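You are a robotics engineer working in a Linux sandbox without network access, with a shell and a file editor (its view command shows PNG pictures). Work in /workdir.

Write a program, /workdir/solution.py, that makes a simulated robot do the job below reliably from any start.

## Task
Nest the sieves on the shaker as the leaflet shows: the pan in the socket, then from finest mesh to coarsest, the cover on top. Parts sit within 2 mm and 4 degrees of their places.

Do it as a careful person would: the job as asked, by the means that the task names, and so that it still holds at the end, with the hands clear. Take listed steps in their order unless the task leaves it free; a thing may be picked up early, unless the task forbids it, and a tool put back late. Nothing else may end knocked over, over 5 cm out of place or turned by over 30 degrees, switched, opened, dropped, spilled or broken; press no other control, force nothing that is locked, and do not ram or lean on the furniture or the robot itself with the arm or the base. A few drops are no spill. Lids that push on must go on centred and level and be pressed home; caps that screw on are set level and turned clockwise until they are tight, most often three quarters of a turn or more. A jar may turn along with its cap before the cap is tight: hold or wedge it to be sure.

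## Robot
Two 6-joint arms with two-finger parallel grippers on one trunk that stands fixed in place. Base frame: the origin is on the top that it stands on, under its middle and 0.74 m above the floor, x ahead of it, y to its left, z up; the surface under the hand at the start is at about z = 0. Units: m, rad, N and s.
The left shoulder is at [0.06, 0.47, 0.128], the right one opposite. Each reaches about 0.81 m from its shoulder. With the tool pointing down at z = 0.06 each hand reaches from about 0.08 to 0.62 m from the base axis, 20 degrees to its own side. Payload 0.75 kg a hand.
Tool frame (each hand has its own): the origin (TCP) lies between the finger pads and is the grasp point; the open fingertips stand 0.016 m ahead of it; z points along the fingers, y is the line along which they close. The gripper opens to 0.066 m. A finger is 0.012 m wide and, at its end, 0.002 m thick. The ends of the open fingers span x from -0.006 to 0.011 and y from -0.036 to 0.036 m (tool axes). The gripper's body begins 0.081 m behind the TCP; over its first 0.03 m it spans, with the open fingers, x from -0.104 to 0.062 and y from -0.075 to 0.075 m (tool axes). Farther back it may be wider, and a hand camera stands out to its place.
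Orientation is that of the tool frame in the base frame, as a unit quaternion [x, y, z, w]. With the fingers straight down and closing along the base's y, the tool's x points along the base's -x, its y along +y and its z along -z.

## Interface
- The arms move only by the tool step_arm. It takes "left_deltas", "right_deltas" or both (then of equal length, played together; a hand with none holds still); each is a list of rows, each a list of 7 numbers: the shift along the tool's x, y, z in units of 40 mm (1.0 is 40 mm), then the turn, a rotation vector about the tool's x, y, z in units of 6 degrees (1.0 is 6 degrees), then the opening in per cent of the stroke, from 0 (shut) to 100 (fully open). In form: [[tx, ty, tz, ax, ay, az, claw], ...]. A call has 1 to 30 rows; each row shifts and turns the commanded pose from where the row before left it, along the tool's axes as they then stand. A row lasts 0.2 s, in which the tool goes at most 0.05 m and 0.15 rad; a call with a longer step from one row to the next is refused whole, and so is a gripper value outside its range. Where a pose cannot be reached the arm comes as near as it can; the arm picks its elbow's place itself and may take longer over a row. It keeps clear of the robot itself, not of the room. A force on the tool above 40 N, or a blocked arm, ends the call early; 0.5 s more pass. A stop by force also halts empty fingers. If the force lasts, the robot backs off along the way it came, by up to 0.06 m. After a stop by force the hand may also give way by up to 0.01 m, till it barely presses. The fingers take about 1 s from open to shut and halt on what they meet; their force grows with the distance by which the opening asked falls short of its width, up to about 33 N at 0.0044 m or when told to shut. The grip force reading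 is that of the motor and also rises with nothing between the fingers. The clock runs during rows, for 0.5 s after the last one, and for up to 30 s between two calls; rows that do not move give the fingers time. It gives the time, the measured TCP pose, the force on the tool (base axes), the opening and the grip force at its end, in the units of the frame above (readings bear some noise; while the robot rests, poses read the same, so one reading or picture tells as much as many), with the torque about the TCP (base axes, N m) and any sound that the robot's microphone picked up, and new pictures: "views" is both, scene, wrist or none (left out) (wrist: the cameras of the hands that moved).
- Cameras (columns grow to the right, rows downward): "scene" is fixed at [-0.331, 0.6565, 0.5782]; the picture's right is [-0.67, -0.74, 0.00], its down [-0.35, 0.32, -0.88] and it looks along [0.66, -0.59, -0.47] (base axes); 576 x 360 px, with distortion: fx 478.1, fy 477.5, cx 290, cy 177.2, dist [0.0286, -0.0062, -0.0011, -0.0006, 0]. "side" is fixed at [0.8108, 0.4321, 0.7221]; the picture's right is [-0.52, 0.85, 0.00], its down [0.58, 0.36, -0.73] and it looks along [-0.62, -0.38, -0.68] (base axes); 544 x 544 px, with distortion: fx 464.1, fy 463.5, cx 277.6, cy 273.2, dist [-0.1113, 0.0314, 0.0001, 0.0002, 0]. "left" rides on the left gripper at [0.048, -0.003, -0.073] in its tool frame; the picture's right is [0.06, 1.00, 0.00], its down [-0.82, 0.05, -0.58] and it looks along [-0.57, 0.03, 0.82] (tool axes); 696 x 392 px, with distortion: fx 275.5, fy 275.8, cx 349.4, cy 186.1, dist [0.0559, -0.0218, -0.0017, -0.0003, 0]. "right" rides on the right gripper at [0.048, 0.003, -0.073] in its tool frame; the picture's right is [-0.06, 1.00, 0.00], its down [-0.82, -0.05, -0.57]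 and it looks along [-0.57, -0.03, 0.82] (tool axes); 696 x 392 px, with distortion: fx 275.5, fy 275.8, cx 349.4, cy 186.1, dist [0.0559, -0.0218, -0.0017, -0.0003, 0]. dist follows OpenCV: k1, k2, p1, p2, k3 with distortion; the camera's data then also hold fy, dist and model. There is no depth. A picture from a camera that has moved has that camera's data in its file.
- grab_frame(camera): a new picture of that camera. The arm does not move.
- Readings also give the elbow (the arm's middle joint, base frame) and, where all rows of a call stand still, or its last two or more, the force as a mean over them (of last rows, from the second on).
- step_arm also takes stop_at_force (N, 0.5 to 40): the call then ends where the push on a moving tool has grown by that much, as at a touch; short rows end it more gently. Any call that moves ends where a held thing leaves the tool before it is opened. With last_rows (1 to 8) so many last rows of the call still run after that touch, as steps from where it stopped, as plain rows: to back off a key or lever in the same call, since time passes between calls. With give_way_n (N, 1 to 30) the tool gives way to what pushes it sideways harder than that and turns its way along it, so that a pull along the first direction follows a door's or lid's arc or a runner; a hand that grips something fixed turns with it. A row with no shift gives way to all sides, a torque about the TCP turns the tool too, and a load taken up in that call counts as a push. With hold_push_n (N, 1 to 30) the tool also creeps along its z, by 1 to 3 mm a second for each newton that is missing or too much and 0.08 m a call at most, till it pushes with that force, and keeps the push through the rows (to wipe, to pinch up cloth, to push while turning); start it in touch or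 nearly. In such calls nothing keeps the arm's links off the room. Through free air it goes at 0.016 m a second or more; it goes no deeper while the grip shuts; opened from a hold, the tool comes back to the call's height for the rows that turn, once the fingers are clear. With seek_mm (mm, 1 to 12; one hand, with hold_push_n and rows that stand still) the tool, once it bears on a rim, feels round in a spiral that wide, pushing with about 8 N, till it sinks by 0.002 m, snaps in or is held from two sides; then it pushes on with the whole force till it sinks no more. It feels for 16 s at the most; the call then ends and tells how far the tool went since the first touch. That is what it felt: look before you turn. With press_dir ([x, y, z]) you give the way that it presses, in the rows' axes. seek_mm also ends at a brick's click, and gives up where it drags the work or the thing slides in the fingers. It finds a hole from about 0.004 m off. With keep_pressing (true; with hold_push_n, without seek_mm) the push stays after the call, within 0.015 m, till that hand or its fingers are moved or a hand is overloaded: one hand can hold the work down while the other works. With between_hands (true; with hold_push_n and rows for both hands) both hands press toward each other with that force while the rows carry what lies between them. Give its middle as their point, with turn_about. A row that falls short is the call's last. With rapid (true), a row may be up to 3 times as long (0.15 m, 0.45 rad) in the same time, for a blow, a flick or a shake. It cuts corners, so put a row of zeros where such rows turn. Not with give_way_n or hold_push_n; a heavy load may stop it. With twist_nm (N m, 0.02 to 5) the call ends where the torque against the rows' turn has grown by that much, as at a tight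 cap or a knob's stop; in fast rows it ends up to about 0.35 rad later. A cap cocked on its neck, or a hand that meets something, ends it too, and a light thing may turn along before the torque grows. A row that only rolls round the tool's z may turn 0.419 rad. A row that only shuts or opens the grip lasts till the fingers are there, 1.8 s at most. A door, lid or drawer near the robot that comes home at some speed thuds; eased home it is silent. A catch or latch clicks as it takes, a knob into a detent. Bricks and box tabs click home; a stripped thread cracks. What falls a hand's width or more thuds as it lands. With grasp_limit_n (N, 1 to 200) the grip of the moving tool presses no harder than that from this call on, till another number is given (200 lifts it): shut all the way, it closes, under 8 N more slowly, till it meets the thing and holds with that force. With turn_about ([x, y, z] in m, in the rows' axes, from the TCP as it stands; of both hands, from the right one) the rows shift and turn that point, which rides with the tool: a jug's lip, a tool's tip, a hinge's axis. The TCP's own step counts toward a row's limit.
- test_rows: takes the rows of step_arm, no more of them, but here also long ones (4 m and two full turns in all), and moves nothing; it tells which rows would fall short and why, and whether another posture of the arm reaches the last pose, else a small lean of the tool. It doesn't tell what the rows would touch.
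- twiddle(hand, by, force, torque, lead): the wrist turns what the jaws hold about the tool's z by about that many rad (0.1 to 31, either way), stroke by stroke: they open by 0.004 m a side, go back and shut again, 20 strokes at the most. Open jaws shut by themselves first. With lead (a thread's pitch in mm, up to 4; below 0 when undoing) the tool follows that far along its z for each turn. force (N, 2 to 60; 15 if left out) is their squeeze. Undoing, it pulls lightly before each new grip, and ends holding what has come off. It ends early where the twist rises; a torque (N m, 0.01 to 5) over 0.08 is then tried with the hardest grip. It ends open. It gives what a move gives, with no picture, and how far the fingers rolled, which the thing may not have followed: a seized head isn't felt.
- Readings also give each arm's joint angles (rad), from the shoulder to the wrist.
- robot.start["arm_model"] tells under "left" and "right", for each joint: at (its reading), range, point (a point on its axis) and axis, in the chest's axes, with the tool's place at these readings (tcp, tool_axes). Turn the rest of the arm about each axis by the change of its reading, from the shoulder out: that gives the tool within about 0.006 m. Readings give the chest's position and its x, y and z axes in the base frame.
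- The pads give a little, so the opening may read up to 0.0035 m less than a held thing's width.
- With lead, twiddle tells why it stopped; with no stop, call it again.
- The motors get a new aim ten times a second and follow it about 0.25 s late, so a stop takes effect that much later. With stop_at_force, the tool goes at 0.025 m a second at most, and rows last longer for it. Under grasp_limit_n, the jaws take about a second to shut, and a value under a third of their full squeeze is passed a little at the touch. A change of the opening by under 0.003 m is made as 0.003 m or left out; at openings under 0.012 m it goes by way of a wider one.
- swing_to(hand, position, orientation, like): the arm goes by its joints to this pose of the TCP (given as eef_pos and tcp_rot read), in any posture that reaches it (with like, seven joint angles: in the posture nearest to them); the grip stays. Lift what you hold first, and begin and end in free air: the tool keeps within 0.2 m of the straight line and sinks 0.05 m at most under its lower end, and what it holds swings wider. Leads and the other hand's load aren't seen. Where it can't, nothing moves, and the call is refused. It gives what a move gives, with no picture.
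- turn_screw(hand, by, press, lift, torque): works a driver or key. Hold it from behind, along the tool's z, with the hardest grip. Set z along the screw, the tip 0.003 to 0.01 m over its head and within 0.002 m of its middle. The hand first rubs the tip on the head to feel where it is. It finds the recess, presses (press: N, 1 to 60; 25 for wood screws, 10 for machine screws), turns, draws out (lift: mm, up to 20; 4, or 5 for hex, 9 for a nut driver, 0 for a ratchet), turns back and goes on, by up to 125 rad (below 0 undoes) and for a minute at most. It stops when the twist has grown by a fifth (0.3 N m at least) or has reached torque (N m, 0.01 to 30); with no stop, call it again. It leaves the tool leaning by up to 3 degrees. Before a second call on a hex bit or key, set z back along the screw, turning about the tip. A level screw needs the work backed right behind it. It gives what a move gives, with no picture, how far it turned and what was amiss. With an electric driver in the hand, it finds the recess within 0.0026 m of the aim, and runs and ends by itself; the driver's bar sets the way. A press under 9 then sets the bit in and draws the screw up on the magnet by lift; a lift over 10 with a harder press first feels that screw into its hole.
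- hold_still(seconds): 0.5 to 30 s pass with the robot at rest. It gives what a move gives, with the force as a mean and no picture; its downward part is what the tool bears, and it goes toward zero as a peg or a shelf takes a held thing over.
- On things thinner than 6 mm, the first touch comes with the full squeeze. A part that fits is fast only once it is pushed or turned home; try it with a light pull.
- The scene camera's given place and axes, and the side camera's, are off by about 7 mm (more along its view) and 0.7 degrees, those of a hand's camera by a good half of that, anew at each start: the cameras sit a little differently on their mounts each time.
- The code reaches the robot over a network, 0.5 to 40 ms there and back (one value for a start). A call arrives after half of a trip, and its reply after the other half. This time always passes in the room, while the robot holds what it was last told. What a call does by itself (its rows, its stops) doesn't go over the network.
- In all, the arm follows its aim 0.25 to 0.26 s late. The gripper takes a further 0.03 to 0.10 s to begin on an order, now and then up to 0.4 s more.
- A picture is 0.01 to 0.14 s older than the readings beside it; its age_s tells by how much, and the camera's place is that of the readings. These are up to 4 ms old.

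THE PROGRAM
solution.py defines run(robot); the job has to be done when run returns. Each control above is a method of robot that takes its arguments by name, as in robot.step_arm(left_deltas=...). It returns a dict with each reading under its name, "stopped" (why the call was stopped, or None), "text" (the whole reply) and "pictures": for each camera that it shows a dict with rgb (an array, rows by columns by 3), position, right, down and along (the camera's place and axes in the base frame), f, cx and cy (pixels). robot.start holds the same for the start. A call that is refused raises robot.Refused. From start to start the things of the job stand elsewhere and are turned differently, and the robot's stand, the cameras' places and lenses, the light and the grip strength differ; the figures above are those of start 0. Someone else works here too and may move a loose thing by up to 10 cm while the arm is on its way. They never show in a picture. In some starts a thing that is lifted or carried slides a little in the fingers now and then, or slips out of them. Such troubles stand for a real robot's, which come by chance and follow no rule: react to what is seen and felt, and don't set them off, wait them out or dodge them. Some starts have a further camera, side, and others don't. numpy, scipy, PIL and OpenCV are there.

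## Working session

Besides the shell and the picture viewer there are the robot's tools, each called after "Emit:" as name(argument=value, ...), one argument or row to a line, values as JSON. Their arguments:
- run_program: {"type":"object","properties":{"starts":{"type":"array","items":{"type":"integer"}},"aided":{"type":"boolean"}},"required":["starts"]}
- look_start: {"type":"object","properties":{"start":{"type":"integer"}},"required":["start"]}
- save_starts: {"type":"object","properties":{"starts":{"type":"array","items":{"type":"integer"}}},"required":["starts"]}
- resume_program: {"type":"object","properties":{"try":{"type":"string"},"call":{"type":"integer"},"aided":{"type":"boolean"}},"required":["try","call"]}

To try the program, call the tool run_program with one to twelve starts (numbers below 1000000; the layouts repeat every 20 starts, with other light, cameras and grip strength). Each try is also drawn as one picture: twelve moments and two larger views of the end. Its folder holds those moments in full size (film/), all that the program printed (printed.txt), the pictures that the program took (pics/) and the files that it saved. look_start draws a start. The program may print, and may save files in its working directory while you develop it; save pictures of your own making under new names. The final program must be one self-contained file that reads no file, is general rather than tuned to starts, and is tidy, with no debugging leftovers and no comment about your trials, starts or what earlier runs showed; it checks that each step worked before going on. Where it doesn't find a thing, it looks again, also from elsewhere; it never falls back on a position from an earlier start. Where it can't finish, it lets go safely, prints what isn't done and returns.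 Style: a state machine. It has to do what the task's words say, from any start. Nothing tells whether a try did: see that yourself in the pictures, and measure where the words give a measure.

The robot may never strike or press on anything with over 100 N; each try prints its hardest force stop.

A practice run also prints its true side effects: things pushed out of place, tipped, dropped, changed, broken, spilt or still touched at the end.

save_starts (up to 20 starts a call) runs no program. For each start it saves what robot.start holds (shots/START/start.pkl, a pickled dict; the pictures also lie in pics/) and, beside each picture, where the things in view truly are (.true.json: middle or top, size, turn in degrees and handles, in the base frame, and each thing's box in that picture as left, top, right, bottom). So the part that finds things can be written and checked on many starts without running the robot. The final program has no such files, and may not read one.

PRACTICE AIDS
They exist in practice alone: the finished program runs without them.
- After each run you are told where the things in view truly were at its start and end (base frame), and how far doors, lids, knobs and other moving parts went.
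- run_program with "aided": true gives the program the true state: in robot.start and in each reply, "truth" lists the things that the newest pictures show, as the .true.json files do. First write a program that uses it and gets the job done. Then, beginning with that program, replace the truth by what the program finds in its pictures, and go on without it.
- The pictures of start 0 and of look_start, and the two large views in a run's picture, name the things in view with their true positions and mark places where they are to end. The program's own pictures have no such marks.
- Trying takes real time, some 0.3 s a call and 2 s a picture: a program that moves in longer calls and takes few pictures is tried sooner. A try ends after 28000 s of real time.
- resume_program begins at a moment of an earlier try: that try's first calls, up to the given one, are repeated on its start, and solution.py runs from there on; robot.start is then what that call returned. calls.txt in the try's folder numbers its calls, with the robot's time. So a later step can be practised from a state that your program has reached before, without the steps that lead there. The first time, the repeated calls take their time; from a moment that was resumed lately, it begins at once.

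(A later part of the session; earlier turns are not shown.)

```bash
cd /workdir; ls; wc -l src/*.py dev/*.py; cat src/p1_base.py src/p2_vision.py
```

```text
dev
pics
runs
shots
solution.py
src
start0
tmp
    61 src/p1_base.py
   294 src/p2_vision.py
   105 src/p3_find.py
   263 src/p4_arm.py
   138 src/p5_plan.py
   373 src/p6_job.py
    14 dev/an1.py
    16 dev/an2.py
    30 dev/an3.py
    13 dev/an4.py
    14 dev/an5.py
    23 dev/an6.py
    33 dev/an7.py
     7 dev/build.py
     9 dev/crop.py
    28 dev/dbg.py
    33 dev/exp2.py
    34 dev/exp3.py
    23 dev/exp4.py
    16 dev/fing.py
    42 dev/fing2.py
    19 dev/fits.py
    36 dev/geo.py
    88 dev/hook.py
    64 dev/lib0.py
    75 dev/lib1.py
    12 dev/mont.py
     9 dev/ov.py
    17 dev/ov2.py
     9 dev/show.py
    14 dev/t1.py
    10 dev/t2.py
    22 dev/t3.py
    12 dev/t4.py
    17 dev/t5.py
    31 dev/t6.py
    26 dev/t7.py
     6 dev/t8.py
     9 dev/t9.py
  2045 total
from dataclasses import dataclass, field, replace

import cv2
import numpy as np
from scipy.spatial.transform import Rotation

MM = 0.001
DEG = np.pi / 180
UP = np.array([0.0, 0.0, 1.0])


# ---------------------------------------------------------------- geometry

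def norm(v):
    return np.linalg.norm(v, axis=-1)


def unit(v):
    return v / np.maximum(norm(v), 1e-12)[..., None]


def turn(vector):
    """The rotation matrix of a rotation vector."""
    angle = norm(vector)
    if angle < 1e-12:
        return np.eye(3)
    x, y, z = np.asarray(vector) / angle
    cross = np.array([[0, -z, y], [z, 0, -x], [-y, x, 0]])
    return np.eye(3) + np.sin(angle) * cross + (1 - np.cos(angle)) * cross @ cross


def rotvec(matrix):
    return Rotation.from_matrix(matrix).as_rotvec()


def swing(a, b):
    """The rotation vector of the shortest turn from unit vector a to b."""
    axis = np.cross(a, b)
    return unit(axis) * np.arctan2(norm(axis), a @ b)


def pointing(heading, lean):
    """The tool's axes when it points down, leaning forward along a heading."""
    return turn(UP * heading) @ turn([0, -lean, 0]) @ np.diag([-1.0, 1.0, -1.0])


@dataclass(frozen=True)
class Pose:
    """Where a round part is: the middle of its upper face, and its axis."""
    top: np.ndarray
    axis: np.ndarray

    def out_of(self, origin, axes):
        return Pose(origin + axes @ self.top, axes @ self.axis)

    def into(self, origin, axes):
        return Pose(axes.T @ (self.top - origin), axes.T @ self.axis)

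    def raised(self, height):
        return Pose(self.top + height * self.axis, self.axis)


# ---------------------------------------------------------------- the parts

@dataclass(frozen=True)
class Shape:
    """A turned part, in mm; heights count from its upper face."""
    edges: tuple    # radius, height, weight, shade on the near side and on the far side (1: brighter inside)
    walls: tuple    # radius, lower end, upper end
    solids: tuple   # inner radius, outer radius, lower end, upper end


SIEVE = Shape(edges=((29, 0, 1, 1, 0), (26.7, 0, 0.6, 0, -1), (22.6, -21.5, 0.6, 1, 1), (29, -24, 0.8, 0, 0)),
              walls=((29, -24, 0),),
              solids=((26.7, 29, -24, 0),))
PAN = Shape(edges=((29, 0, 1, 1, 1), (26.7, 0, 0.6, -1, -1), (26.2, -29, 0.4, 0, 0), (29, -31, 0.5, 0, 0)),
            walls=((29, -31, 0),),
            solids=((26.7, 29, -31, 0),))
COVER = Shape(edges=((29, 0, 1, 1, 0), (8.4, 17, 0.8, 1, 0), (9, 0, 1, -1, -1)),
              walls=((9, 0, 16),),
              solids=((0, 29, -3, 0), (0, 9, 0, 16)))
SOCKET = Shape(edges=((36, 0, 1, 1, 0), (31, 0, 1, -1, -1), (29.5, -1.6, 0.5, 1, -1), (36, -12, 0.8, -1, -1),
                      (54.8, -12, 0.8, 1, -1)),
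               walls=(),
               solids=((29.5, 36, -12, -1.6), (31, 36, -1.6, 0)))

# The edges of one open finger in the tool frame (mm): back of the pad, tip, outer flank.
FINGER_EDGES = (((-1.4, 33, 15), (-10.5, 33, -40), 16),
                ((-0.5, 33, 16), (7.5, 33, 16), 6),
                ((10.1, 35, 13), (20.5, 48, -30), 16))
FINGER_OUTLINE = ((-13, 33, -55), (-1.3, 33, 16), (9.4, 34, 16), (20.5, 48, -30), (26, 62, -45), (28, 75, -55))
FULL_OPENING = 66 * MM


def hidden(solids, points, eye):
    """Which points the solids hide from the eye, all in the part's own frame (mm)."""
    ray = eye - points
    rise = np.where(np.abs(ray[..., 2]) < 1e-6, 1e-6, ray[..., 2])
    a = np.maximum(ray[..., 0] ** 2 + ray[..., 1] ** 2, 1e-9)
    b = points[..., 0] * ray[..., 0] + points[..., 1] * ray[..., 1]
    c = points[..., 0] ** 2 + points[..., 1] ** 2
    result = np.zeros(a.shape, bool)
    for inner, outer, low, high in solids:
        ends = (low + 0.1 - points[..., 2]) / rise, (high - 0.1 - points[..., 2]) / rise
        first, last = np.maximum(np.minimum(*ends), 0), np.minimum(np.maximum(*ends), 1)
        nearest = np.clip(-b / a, first, last)
        least, most = (a * nearest + 2 * b) * nearest + c, np.maximum(
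            (a * first + 2 * b) * first, (a * last + 2 * b) * last) + c
        result |= (last > first) & (least < (outer - 0.05) ** 2) & (most > (inner + 0.05) ** 2)
    return result


def local_frames(tops, axes, eye):
    """For each pose a frame (rows x, y, z) whose x points to the eye's side, and the eye in it."""
    offset = eye - tops
    height = (offset * axes).sum(-1, keepdims=True)
    toward = unit(offset - height * axes + 1e-9 * np.cross(axes, [0.6, 0.8, 0.0]))
    frames = np.stack([toward, np.cross(axes, toward), axes], -2)
    return frames, np.einsum("...ij,...j->...i", frames, offset) / MM


def outline(shape, tops, axes, eye, count):
    """Points along a shape's edges at many poses: place, direction, weight (0 if hidden), shade."""
    frames, eyes = local_frames(tops, axes, eye)
    points, along, weight, shade = [], [], [], []
    for radius, height, worth, near, far in shape.edges:
        angle = np.linspace(0, 2 * np.pi, int(count * min(1, radius / 16)), endpoint=False) + 0.03
        ring = np.stack([np.cos(angle), np.sin(angle), 0 * angle], -1)
        points.append(np.broadcast_to(radius * ring + height * UP, (len(tops),) + ring.shape))
        along.append(np.cross(UP, ring))
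        weight += [worth] * len(ring)
        shade.append(np.where(ring[:, 0] * eyes[:, :1] > radius, near, far))
    weight = [np.broadcast_to(weight, (len(tops), len(weight)))]
    for radius, low, high in shape.walls:
        heights = np.linspace(low, high, count // 8 + 2)[1:-1]
        cosine = np.minimum(radius / np.maximum(eyes[:, :1], 1e-6), 1)
        for side in (-1, 1):
            points.append(np.stack(np.broadcast_arrays(
                radius * cosine, side * radius * np.sqrt(1 - cosine ** 2), heights), -1))
            along.append(np.tile(UP, (len(heights), 1)))
            weight.append(np.repeat(cosine < 0.9, len(heights), 1))
            shade.append(np.zeros((len(tops), len(heights))))
    points = np.concatenate(points, 1)
    weight = np.concatenate(weight, 1) * ~hidden(shape.solids, points, eyes[:, None])
    return tops[:, None] + MM * points @ frames, np.concatenate(along) @ frames, weight, np.concatenate(shade, 1)


# ---------------------------------------------------------------- pictures

BLEED = 0.45    # px by which a blurred edge at full contrast shifts toward its dark side


def sample(image, pixels, how=cv2.INTER_LINEAR):
    grid = np.ascontiguousarray(pixels, np.float32).reshape(len(pixels), -1, 2)
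    values = cv2.remap(image, grid, None, how, borderMode=cv2.BORDER_REPLICATE)
    return values.reshape(pixels.shape[:-1] + image.shape[2:])


def edge_field(image, blur):
    """How strong an edge each pixel holds, with twice its normal's angle as a vector."""
    smooth = cv2.GaussianBlur(image, (0, 0), blur)
    level = cv2.GaussianBlur(image.mean(2), (0, 0), 3 * blur) + 40
    gx, gy = (cv2.Sobel(smooth, cv2.CV_32F, *order) * (blur / 8) for order in ((1, 0), (0, 1)))
    twice = np.dstack([(gx * gx - gy * gy).mean(2), 2 * (gx * gy).mean(2)])
    return cv2.GaussianBlur(twice / (norm(twice) + (0.03 * level) ** 2)[..., None], (0, 0), 0.7 * blur)


class View:
    """A hand camera's picture, with the camera's place in the base frame."""

    def __init__(self, picture, shift=0.0):
        self.image = cv2.GaussianBlur(picture["rgb"].astype(np.float32), (0, 0), 0.5)
        self.eye = np.array(picture["position"]) + shift
        self.axes = Rotation.from_matrix([picture[k] for k in ("right", "down", "along")]).as_matrix()
        self.focal = np.array([picture["f"], picture.get("fy", picture["f"])])
        self.centre = np.array([picture["cx"], picture["cy"]])
        self.lens = np.array(picture.get("dist", np.zeros(5)), float)
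        self.clear = np.zeros(self.image.shape[:2], np.uint8)
        self.clear[2:-2, 2:-2] = 1
        self.screens = []
        self.fields = {}

    def project(self, points):
        seen = (points - self.eye) @ self.axes.T
        depth = np.maximum(seen[..., 2], 1e-3)
        x, y = np.clip(seen[..., 0] / depth, -1.7, 1.7), np.clip(seen[..., 1] / depth, -1.0, 1.0)
        k1, k2, p1, p2, k3 = self.lens
        r2 = x * x + y * y
        gain = 1 + r2 * (k1 + r2 * (k2 + r2 * k3))
        bent = np.stack([x * gain + 2 * p1 * x * y + p2 * (r2 + 2 * x * x),
                         y * gain + 2 * p2 * x * y + p1 * (r2 + 2 * y * y)], -1)
        return bent * self.focal + self.centre

    def scale(self, point):
        """Pixels to the millimetre at a point."""
        return self.focal[0] * MM / max((point - self.eye) @ self.axes[2], 0.03)

    def mask_fingers(self, origin, axes, opening):
        """Leaves out what lies behind the fingers."""
        corners = np.array(FINGER_OUTLINE) * MM - [0, (FULL_OPENING - opening) / 2, 0]
        height, width = self.clear.shape
        for side in (-1, 1):
            rim = self.project(origin + corners * [1, side, 1] @ axes.T)
            rim = np.vstack([rim, [width * (0.5 + side), 2 * height], [rim[0, 0], 2 * height]]).astype(np.int32)
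            cv2.fillPoly(self.clear, [rim], 0)
            cv2.polylines(self.clear, [rim], True, 0, 4)

    def shows(self, points, pixels):
        shown = sample(self.clear, pixels, cv2.INTER_NEAREST) > 0
        for solids, pose in self.screens:
            frame, eye = local_frames(pose.top, pose.axis, self.eye)
            shown &= ~hidden(solids, (points - pose.top) @ frame.T / MM, eye)
        return shown

    def trace(self, shape, tops, axes, count):
        """A shape's edge points at many poses, with their pixels, normals, weights and shades."""
        points, along, weight, shade = outline(shape, tops, axes, self.eye, count)
        pixels = self.project(points)
        step = self.project(points + 0.1 * MM * along) - pixels
        normals = unit(step[..., ::-1] * [-1, 1])
        return points, pixels, normals, weight, self.shows(points, pixels), shade

    def rough_score(self, shape, tops, axes, blur):
        if blur not in self.fields:
            self.fields[blur] = edge_field(self.image, blur)
        _, pixels, normals, weight, shown, _ = self.trace(shape, tops, axes, 24)
        found, (x, y) = sample(self.fields[blur], pixels), np.moveaxis(normals, -1, 0)
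        match = found[..., 0] * (x * x - y * y) + found[..., 1] * 2 * x * y
        return (weight * shown * match).sum(1) / ((weight * shown).sum(1) + 0.1 * weight.sum(1))

    def edges_near(self, pixels, normals, shade, reach):
        """The offsets (px) along each normal at which edges lie, and how clear each is (0 to 1)."""
        offsets = np.arange(-reach - 1.5, reach + 1.6, 0.5)
        sideways = np.array([-2.4, -1.2, 0, 1.2, 2.4])[:, None] * (normals[:, None, None, ::-1] * [-1, 1])
        strip = pixels[:, None, None] + offsets[:, None, None] * normals[:, None, None] + sideways
        profile = sample(self.image, strip, cv2.INTER_CUBIC).mean(2)
        slope, level = profile[:, 3:-1] - profile[:, 1:-3], profile.mean(2) + 1
        size = norm(slope) / np.sqrt(3)
        before, at, after = size[:, :-2], size[:, 1:-1], size[:, 2:]
        peak = (at > before) & (at >= after) & (shade[:, None] * slope[:, 1:-1].sum(2) <= 0)
        where = offsets[3:-3] + 0.25 * (before - after) / np.minimum(before - 2 * at + after, -1e-6) * peak
        bleed = BLEED * (level[:, 6:] - level[:, :-6]) / (level[:, 6:] + level[:, :-6])
        faint = 0.03 * (level[:, 3:-3] + 40)
        return where + bleed, peak * at ** 2 / (at ** 2 + faint ** 2)


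# ---------------------------------------------------------------- fitting a shape

@dataclass(frozen=True)
class Guess:
    """An expected pose, and how far it may be off across its axis, along it (m) and in tilt."""
    pose: Pose
    across: float
    along: float
    tilt: float

    def basis(self):
        first = unit(np.cross(self.pose.axis, [0.3, 0.95, 0.01]))
        return np.array([first, np.cross(self.pose.axis, first), self.pose.axis])

    def poses(self, errors):
        """Tops and axes for errors given in units of the doubt."""
        basis = self.basis()
        tops = self.pose.top + errors[:, :3] * [self.across, self.across, self.along] @ basis
        return tops, unit(self.pose.axis + self.tilt * errors[:, 3:] @ basis[:2])


@dataclass(frozen=True)
class Fit:
    pose: Pose
    match: float     # share of the edges in view that the picture bears out
    shown: float     # share of the edges that are in view
    worth: float     # match, less a charge for straying from the guess
    error: np.ndarray


def refine(view, shape, guess, error, widths):
    """Draws the shape's edges onto the picture's, with a capture width (px) that narrows."""
    probes = np.vstack([np.zeros(5), 1e-3 * np.eye(5)])
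    for width in widths:
        tops, axes = guess.poses(error + probes)
        points, pixels, normals, weight, shown, shade = view.trace(shape, tops[:1], axes[:1], 48)
        use = (weight[0] > 0) & shown[0]
        share = weight[0, use].sum() / weight.sum()
        if use.sum() < 12:
            return Fit(Pose(tops[0], axes[0]), 0.0, share, -1.0, error)
        points, pixels, normals, weight = points[0, use], pixels[0, use], normals[0, use], weight[0, use]
        moved = tops[1:, None] + points - tops[0] + np.cross(np.cross(axes[0], axes[1:])[:, None], points - tops[0])
        slopes = ((view.project(moved) - pixels) * normals).sum(2).T / 1e-3
        inward = np.sign(((pixels - view.project(tops[0] + ((points - tops[0]) @ axes[0])[:, None] * axes[0]))
                          * normals).sum(1))
        where, clear = view.edges_near(pixels, normals, shade[0, use] * inward, np.ceil(2.5 * width))
        step = np.zeros(5)
        for _ in range(3):
            pull = clear * np.exp(-0.5 * ((where - (slopes @ step)[:, None]) / width) ** 2)
            pull = pull * clear
            total = pull.sum(1)
            trust = 0.25 * weight * total / (total + 0.25) / width ** 2
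            goal = (pull * where).sum(1) / np.maximum(total, 1e-9)
            step = np.linalg.solve((slopes.T * trust) @ slopes + np.eye(5), slopes.T @ (trust * goal) - error)
        error = error + step
    borne = (clear * np.exp(-0.5 * ((where - (slopes @ step)[:, None]) / 0.8) ** 2)).max(1)
    match = weight @ borne / (weight.sum() + 3)
    tops, axes = guess.poses(error[None])
    return Fit(Pose(tops[0], axes[0]), match, share, match - 0.005 * error @ error, error)


def locate(view, shape, guess, rounds=2):
    """The best fit of a shape near a guess: random searches on blurred edges, then fine fits."""
    scale = view.scale(guess.pose.top)
    blur = 1.0 if scale < 1.3 else 1.6 if scale < 2.1 else 2.4
    grain = np.minimum([2 * MM / guess.across] * 2 + [3 * MM / guess.along] + [5 * DEG / guess.tilt] * 2, 0.6)
    random = np.random.default_rng(0)

    def best(errors, count):
        score = view.rough_score(shape, *guess.poses(errors), blur) - 0.005 * (errors ** 2).sum(1)
        return errors[np.argsort(-score)[:count]]

    fits = [refine(view, shape, guess, np.zeros(5), (1.4 * blur, 0.9 * blur, 0.9))]
    seeds = 1.2 * random.normal(size=(1200, 5))
    for _ in range(rounds):
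        seeds = best(np.repeat(best(seeds, 16), 30, 0) + 0.7 * grain * random.normal(size=(480, 5)), 80)
        starts = []
        for seed in seeds:
            if len(starts) < 6 and all(norm((seed - other) / grain) > 1.5 for other in starts):
                starts.append(seed)
        fits += [refine(view, shape, guess, start, (1.4 * blur, 0.9 * blur, 0.9)) for start in starts]
        leader = max(fits, key=lambda fit: fit.worth).error
        seeds, blur = leader + grain * random.normal(size=(800, 5)), 1.0
    return refine(view, shape, guess, leader, (0.8, 0.6, 0.6))


def camera_shift(shots):
    """How far a hand's camera truly sits from its stated place (tool axes), from its open fingers."""
    picture, origin, axes = shots[0]
    view = View(dict(picture, rgb=np.mean([shot[0]["rgb"] for shot in shots], 0)))
    view.eye, view.axes = axes.T @ (view.eye - origin), view.axes @ axes
    lines = [(np.multiply(a, [1, side, 1]) * MM, np.multiply(b, [1, side, 1]) * MM, count)
             for a, b, count in FINGER_EDGES for side in (-1, 1)]
    points = np.vstack([np.linspace(a, b, count) for a, b, count in lines])
    along = np.vstack([np.tile(unit(b - a), (count, 1)) for a, b, count in lines])
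    normals = unit((view.project(points + 0.1 * MM * along) - view.project(points))[:, ::-1] * [-1, 1])
    twice = np.stack([normals[:, 0] ** 2 - normals[:, 1] ** 2, 2 * normals[:, 0] * normals[:, 1]], -1)
    grid = np.stack(np.meshgrid(np.arange(-10, 11), np.arange(-7, 8), np.arange(-14, 15)), -1).reshape(-1, 3) * MM
    found = sample(edge_field(view.image, 2.0), view.project(points - grid[:, None]))
    shift = grid[(found * twice).sum((1, 2)).argmax()]
    for width in (3.0, 2.0, 1.5, 1.5):
        pixels = view.project(points - shift)
        slopes = ((view.project(points - shift - MM * np.eye(3)[:, None]) - pixels) * normals).sum(2).T
        where, clear = view.edges_near(pixels, normals, np.zeros(len(points)), 7)
        pull = clear ** 2 * np.exp(-0.5 * (where / width) ** 2)
        shift = shift + MM * np.linalg.solve((slopes.T * pull.sum(1)) @ slopes + 0.1 * np.eye(3),
                                             slopes.T @ (pull * where).sum(1))
    return shift
```

```bash
cd /workdir; cat src/p3_find.py src/p4_arm.py
```

```text
# ---------------------------------------------------------------- finding things

WORK_AREA = (-0.02, 0.60), (-0.60, 0.52)

# Each sieve's hue: the angle of (log red/green, log blue/green), in degrees.
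HUES = {"purple": 75, "blue": 114, "green": -142, "yellow": -80, "orange": -29, "red": 1}


def round_spots(view, height, radii, count):
    """The places at a height where the picture shows most of a ring between two radii (mm)."""
    cell = 1.5 * MM
    xs, ys = (np.arange(low, high, cell) for low, high in WORK_AREA)
    grid = np.stack(np.broadcast_arrays(xs[None], ys[:, None], height), -1)
    pixels = view.project(grid)
    shown = view.shows(grid, pixels) & (norm(grid - view.eye) < 0.55)
    edges = edge_field(sample(cv2.GaussianBlur(view.image, (0, 0), 0.6), pixels), 1.0) * shown[..., None]
    span = np.arange(-radii[1] - 3, radii[1] + 3.1, cell / MM)
    dx, dy = np.meshgrid(span - span.mean(), span - span.mean())
    reach = np.maximum(np.hypot(dx, dy), 1)
    band = np.clip(np.minimum(reach - radii[0], radii[1] - reach) / 3 + 0.5, 0, 1)
    band /= band.sum() * reach ** 2
    score = sum(cv2.filter2D(edges[..., i], -1, kernel)
                for i, kernel in enumerate((band * (dx * dx - dy * dy), band * 2 * dx * dy)))
    peaks = (score == cv2.dilate(score, np.ones((19, 19)))) & (score > 0.1)
    return grid[peaks][np.argsort(-score[peaks])[:count]]


def tints(view, pose):
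    """The median colours of a part's rim, of its inner wall and of the floor inside it."""
    frame, eye = local_frames(pose.top, pose.axis, view.eye)
    angle = np.linspace(0, 2 * np.pi, 40, endpoint=False)
    ring = np.stack([np.cos(angle), np.sin(angle), 0 * angle], -1)
    colours = []
    for circles in (((27.8, 0),), ((26, -5), (26, -10), (26, -15), (29.5, -3), (29.5, -20)),
                    ((10, -21.5), (15, -21.5), (19, -21.5))):
        local = np.vstack([radius * ring + height * UP for radius, height in circles])
        points = pose.top + MM * local @ frame
        pixels = view.project(points)
        use = view.shows(points, pixels) & ~hidden(SIEVE.solids, local, eye)
        colours.append(np.median(sample(view.image, pixels)[use], 0) if use.sum() > 3 else np.full(3, np.nan))
    return colours


def identify(view, pose):
    """Which sieve, or the pan, a fitted ring is; its floor is grey and gives the white balance."""
    rim, wall, floor = (colour + 1 for colour in tints(view, pose))
    if np.isnan(rim + wall + floor).any() or np.ptp(np.log(floor)) > 0.2:
        return None
    red, green, blue = np.log(wall / floor)
    if np.hypot(red - green, blue - green) > 0.18:
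        hue = np.arctan2(blue - green, red - green) / DEG
        gaps = {name: abs((hue - known + 180) % 360 - 180) for name, known in HUES.items()}
        name = min(gaps, key=gaps.get)
        return name if gaps[name] < 25 else None
    if wall.mean() < 0.5 * floor.mean() and rim.mean() < 0.85 * floor.mean():
        return "black"
    return "pan" if rim.mean() > 1.03 * floor.mean() else None


def is_cover(view, pose):
    """Whether a fitted disc is light grey with a darker knob."""
    frame, _ = local_frames(pose.top, pose.axis, view.eye)
    spots = np.array([[0, 20, 0], [0, -20, 0], [20, 0, 0], [14, 14, 0], [14, -14, 0], [0, 0, 17]])
    colours = sample(view.image, view.project(pose.top + MM * spots @ frame)) + 1
    disc = np.median(colours[:5], 0)
    return np.ptp(np.log(disc)) < 0.2 and colours[5].mean() < 0.95 * disc.mean()


def bears_out(view, name, fit, match=0.55, shown=0.55):
    """Whether a fit is good enough, seen from above, and has the colours of the named part."""
    if fit.match < match or fit.shown < shown or unit(view.eye - fit.pose.top) @ fit.pose.axis < 0.15:
        return False
    return is_cover(view, fit.pose) if name == "cover" else identify(view, fit.pose) == name


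def find_parts(view, wanted, away_from):
    """The best fit for each wanted part that stands in view, other than near some places."""
    found = {}
    for spot in round_spots(view, 0.036, (21, 33), 12):
        if any(norm((spot - place)[:2]) < 0.075 for place in away_from):
            continue
        guess = Guess(Pose(spot, UP), 8 * MM, 12 * MM, 13 * DEG)
        fit = locate(view, SIEVE, guess, 1)
        name = identify(view, fit.pose)
        fits = {}
        if name in wanted and name != "pan" and fit.match > 0.45:
            fits[name] = locate(view, SIEVE, replace(guess, pose=fit.pose))
        if name in (None, "pan", "black") and fit.match > 0.3:
            if "pan" in wanted:
                fits["pan"] = locate(view, PAN, guess)
            if "cover" in wanted:
                fits["cover"] = locate(view, COVER, replace(guess, pose=guess.pose.raised(-0.018), tilt=8 * DEG))
        for name, fit in fits.items():
            fair = fit.pose.axis[2] > np.cos(35 * DEG) and abs(fit.pose.top[2] - 0.033) < 0.03
            if fair and bears_out(view, name, fit, 0.68 if name == "cover" else 0.55):
                found[name] = max(fit, found.get(name, fit), key=lambda one: one.worth)
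    return found


def find_socket(view):
    guesses = [Guess(Pose(spot, UP), 8 * MM, 10 * MM, 3 * DEG) for spot in round_spots(view, 0.082, (28, 38), 4)]
    fits = [locate(view, SOCKET, guess) for guess in guesses]
    return max((fit for fit in fits if fit.match > 0.42 and fit.shown > 0.6), key=lambda fit: fit.worth, default=None)


# ---------------------------------------------------------------- the arms

class Chain:
    """An arm's kinematics: waist, shoulder, elbow and a three-joint wrist."""

    def __init__(self, start, name):
        model, real = start["arm_model"][name], [0, 1, 3, 4, 5, 6]
        chest, chest_axes = np.array(start["chest position"]), np.array(start["chest axes"])
        self.points = np.array(model["point"])[real] @ chest_axes + chest
        self.axes = unit(np.array(model["axis"])[real] @ chest_axes)
        self.tcp = np.array(model["tcp"]) @ chest_axes + chest
        self.tool = Rotation.from_matrix((np.array(model["tool_axes"]) @ chest_axes).T).as_matrix()
        self.limits = np.array(model["range"])[real].T
        self.tcp, self.tool, self.points, self.axes = self.links(-np.array(model["at"])[real])
        self.shoulder = self.points[1]
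        self.signs = np.sign(self.axes.sum(1))
        upper, lower = self.points[2] - self.shoulder, self.points[4] - self.points[2]
        self.lengths = norm(upper), norm(lower)
        self.crooks = np.arctan2(upper[0], upper[2]), np.arctan2(lower[0], lower[2])
        self.wrist = self.tool.T @ (self.points[4] - self.tcp)

    def links(self, joints):
        """The tool's place and axes, and each joint's point and axis."""
        rotation, shift, points, axes = np.eye(3), np.zeros(3), [], []
        for angle, point, axis in zip(joints, self.points, self.axes):
            points.append(rotation @ point + shift)
            axes.append(rotation @ axis)
            rotation = rotation @ turn(axis * angle)
            shift = points[-1] - rotation @ point
        return rotation @ self.tcp + shift, rotation @ self.tool, np.array(points), np.array(axes)

    def pose(self, joints):
        return self.links(joints)[:2]

    def solve(self, origin, axes):
        """The joints for a tool pose, elbow up; out of reach, the arm is stretched toward it."""
        x, y, z = origin + axes @ self.wrist - self.shoulder
        a, b = self.lengths
        bend = np.arccos(np.clip((x * x + y * y + z * z - a * a - b * b) / (2 * a * b), -1, 1))
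        waist = np.arctan2(y, x)
        lift = np.arctan2(np.hypot(x, y), z) - np.arctan2(b * np.sin(bend), a + b * np.cos(bend)) - self.crooks[0]
        elbow = bend + self.crooks[0] - self.crooks[1]
        rest = (turn(UP * waist) @ turn([0, lift + elbow, 0])).T @ axes @ self.tool.T
        return self.signs * [waist, lift, elbow, np.arctan2(rest[1, 2], rest[0, 2]),
                             np.arccos(np.clip(rest[2, 2], -1, 1)), np.arctan2(rest[2, 1], -rest[2, 0])]

    def ease(self, joints):
        """How far (rad) a posture is from joint limits, a stretched arm and a straight wrist."""
        x, y, _ = self.links(joints)[2][4] - self.shoulder
        bend = abs(joints[2]) - self.crooks[0] + self.crooks[1]
        return min((joints - self.limits[0]).min(), (self.limits[1] - joints).min(), bend - 0.2,
                   abs(joints[4]) - 0.15, 2.0 - abs(joints[3]), 1.9 - abs(joints[0]), 5 * (np.hypot(x, y) - 0.09))

    def heading(self, point):
        return np.arctan2(point[1] - self.shoulder[1], point[0] - self.shoulder[0])


class Interrupted(Exception):
    """A move ended early."""


class Arm:
    """One arm. Its poses are in the true base frame, as far as the joints' offsets are known."""

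    def __init__(self, robot, name):
        self.robot, self.name, self.chain = robot, name, Chain(robot.start, name)
        self.side = 1 if name == "left" else -1
        self.offsets = np.zeros(6)
        self.claw = 100.0
        self.note(robot.start)
        self.aim = self.chain.pose(self.read)
        camera = View(robot.start["pictures"][name])
        self.mount = self.aim[1].T @ (camera.eye - self.aim[0]), camera.axes @ self.aim[1]
        self.shift = np.zeros(3)

    def note(self, reply):
        self.read = self.chain.solve(np.array(reply[self.name + "_eef_pos"]),
                                     Rotation.from_quat(reply[self.name + "_tcp_rot"]).as_matrix())
        self.opening = reply[self.name + "_opening"]
        self.angles = reply[self.name + "_joint angles"]

    @property
    def joints(self):
        return self.read + self.offsets

    @property
    def pose(self):
        return self.chain.pose(self.joints)

    def shoot(self):
        """A picture of the hand's camera, and the joints as they read for it."""
        picture = self.robot.grab_frame(camera=self.name)["pictures"][self.name]
        axes = np.array([picture[k] for k in ("right", "down", "along")]).T @ self.mount[1]
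        self.read = self.chain.solve(picture["position"] - axes @ self.mount[0], axes)
        return picture, self.read, self.opening

    def view(self, shot=None):
        picture, read, opening = shot or self.shoot()
        origin, axes = self.chain.pose(read + self.offsets)
        view = View(picture)
        view.eye, view.axes = origin + axes @ (self.mount[0] + self.shift), self.mount[1] @ axes.T
        view.arm, view.read, view.tool = self, read, (origin, axes)
        view.mask_fingers(origin, axes, opening)
        return view

    def play(self, aims):
        """Sends the commanded pose through a list of poses, as the motors reckon them."""
        rows = []
        for origin, axes in aims:
            start, start_axes = self.aim
            spin = rotvec(start_axes.T @ axes)
            count = int(max(norm(origin - start) / 0.045, norm(spin) / 0.13)) + 1
            for i in range(count):
                shift = (start_axes @ turn(spin * i / count)).T @ (origin - start) / count
                rows.append([*(shift / 0.04).tolist(), *(spin / count / (6 * DEG)).tolist(), self.claw])
            self.aim = origin, axes
        for first in range(0, len(rows), 30):
            reply = self.robot.step_arm(**{self.name + "_deltas": rows[first:first + 30]})
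            self.note(reply)
            if reply["stopped"]:
                self.aim = self.chain.pose(self.read)
                raise Interrupted(reply["stopped"])

    def resume(self):
        """After a stop, gives the motors a command that is known again."""
        origin, axes = self.aim
        try:
            self.note(self.robot.swing_to(hand=self.name, position=origin.tolist(), like=self.angles,
                                          orientation=Rotation.from_matrix(axes).as_quat().tolist()))
        except self.robot.Refused:
            self.aim = self.chain.pose(self.read)

    def travel(self, postures):
        """Goes through postures, each leg straight in the joints, eased at its ends."""
        aims, here = [], self.chain.solve(*self.aim)
        for posture in postures:
            leg = posture - self.offsets - here
            length = norm(self.chain.pose(here + leg)[0] - self.chain.pose(here)[0])
            share = np.linspace(0, 1, int(max(length / 0.025, norm(leg) / 0.1)) + 3)[1:]
            aims += [self.chain.pose(here + leg * s) for s in 0.5 * share + 0.25 * (1 - np.cos(np.pi * share))]
            here = here + leg
        self.play(aims)

    def nudge(self, shift, spin=np.zeros(3)):
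        """Shifts the command, and turns it about the tool point."""
        count = int(max(norm(shift) / 0.008, norm(spin) / 0.03)) + 1
        origin, axes = self.aim
        self.play([(origin + shift * s, turn(spin * s) @ axes) for s in np.linspace(0, 1, count + 1)[1:]])

    def square_up(self, axes):
        spin = rotvec(axes @ self.pose[1].T)
        if norm(spin) > 0.8 * DEG:
            self.nudge(np.zeros(3), spin)

    def rise_to(self, height):
        """Goes straight up until the tool point is at least about that high."""
        for _ in range(3):
            short = height - self.pose[0][2]
            if short > 3 * MM:
                self.nudge(UP * min(short + 8 * MM, 0.1))

    def close_in(self, goal, axis, slack, pace):
        """Brings the tool point down an axis onto a goal, by the readings; False if it is held up.

        The joints stick, so the steps shrink toward the goal, and grow sideways while nothing moves.
        """
        pressed, urge = 0.0, 1.0
        for _ in range(30):
            before = self.pose[0]
            drop = (before - goal) @ axis
            aside = goal - before + drop * axis
            if drop < 0.7 * MM and norm(aside) < slack:
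                return True
            centred = norm(aside) < 1.5 * slack + 0.25 * drop
            step = np.clip(0.55 * drop, 1.2 * MM, pace) if centred and drop >= 0.7 * MM else 0.0
            self.nudge(unit(aside) * min(urge * norm(aside), max(norm(aside), 1.2 * MM)) - step * axis)
            moved = self.pose[0] - before
            urge = min(urge + 1, 3) if moved @ unit(aside) < 0.3 * norm(aside) and norm(aside) > slack else 1.0
            pressed = pressed + step if -moved @ axis < 0.25 * step else 0.0 if step else pressed
            if pressed > 2 * pace:
                return False
        return drop < 2 * MM and norm(aside) < 3 * slack

    def set_claw(self, opening):
        self.claw = float(100 * opening / FULL_OPENING)
        self.play([self.aim] * 2)


# ---------------------------------------------------------------- what has been seen

@dataclass
class Sighting:
    name: str
    arm: Arm
    read: np.ndarray    # the joints as they read
    seen: Pose          # in the tool frame
    track: int          # the same for as long as the thing has not moved
    upright: bool

    @property
    def pose(self):
        return self.seen.out_of(*self.arm.chain.pose(self.read + self.arm.offsets))


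class World:
    """Where things were last seen. Things seen twice, or standing level, calibrate the arms."""

    OFFSET_DOUBT = np.array([1.0, 0.7, 0.8, 2.0, 2.0, 3.0]) * DEG

    def __init__(self, arms):
        self.arms, self.sightings, self.latest, self.places = arms, [], {}, {}

    def where(self, name):
        """A thing's pose as last seen."""
        return self.latest[name].pose

    def place(self, name):
        """A thing's top by all its sightings together."""
        return self.places.get(self.latest[name].track, self.where(name).top)

    def forget(self, name):
        self.latest.pop(name, None)

    def record(self, name, view, pose, same_within):
        last = self.latest.get(name)
        unmoved = last is not None and norm(last.pose.top - pose.top) < same_within
        self.latest[name] = Sighting(name, view.arm, view.read, pose.into(*view.tool),
                                     last.track if unmoved else len(self.sightings), pose.axis[2] > np.cos(8 * DEG))
        self.sightings.append(self.latest[name])

    def calibrate(self):
        """Robust least squares for the joints' offsets, with each track's place as an unknown."""
        tracks = sorted({s.track for s in self.sightings})
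        size = 12 + 3 * len(tracks)
        rows, sides = [], []
        for s in self.sightings:
            origin, axes, points, hinges = s.arm.chain.links(s.read + s.arm.offsets)
            pose, ray = s.seen.out_of(origin, axes), axes @ (s.seen.top - s.arm.mount[0])
            column, place, distance = 6 * self.arms.index(s.arm), 12 + 3 * tracks.index(s.track), norm(ray)
            row = np.zeros((5, size))
            row[:3, column:column + 6] = np.cross(hinges, pose.top - points).T
            row[:3, place:place + 3] = -np.eye(3)
            row[3:, column:column + 6] = np.cross(hinges, pose.axis).T[:2]
            depth, weight = np.outer(ray, ray) / distance ** 2, np.zeros((5, 5))
            weight[:3, :3] = (np.eye(3) - depth) / (MM + 0.002 * distance) + depth / (MM + 0.04 * distance ** 2)
            weight[3:, 3:] = np.eye(2) * s.upright / ((0.6 + 3 * distance) * DEG)
            rows.append(weight @ row)
            sides.append(weight @ (row[:, column:column + 6] @ s.arm.offsets - np.r_[pose.top, pose.axis[:2]]))
        if not rows:
            return
        rows, sides = np.array(rows), np.array(sides)
        prior = np.diag(np.r_[np.tile(self.OFFSET_DOUBT, 2) ** -2.0, np.full(size - 12, 1e-3)])
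        trust = np.ones_like(sides)
        for _ in range(8):
            weighted = (rows * trust[..., None]).reshape(-1, size)
            solution = np.linalg.solve(weighted.T @ rows.reshape(-1, size) + prior, weighted.T @ sides.ravel())
            misfit = rows @ solution - sides
            trust = np.repeat(1 / (1 + np.stack([norm(misfit[:, :3]), norm(misfit[:, 3:])], 1) ** 2 / 4), (3, 2), 1)
        for i, arm in enumerate(self.arms):
            arm.offsets = solution[6 * i:6 * i + 6]
        self.places = dict(zip(tracks, solution[12:].reshape(-1, 3)))
```

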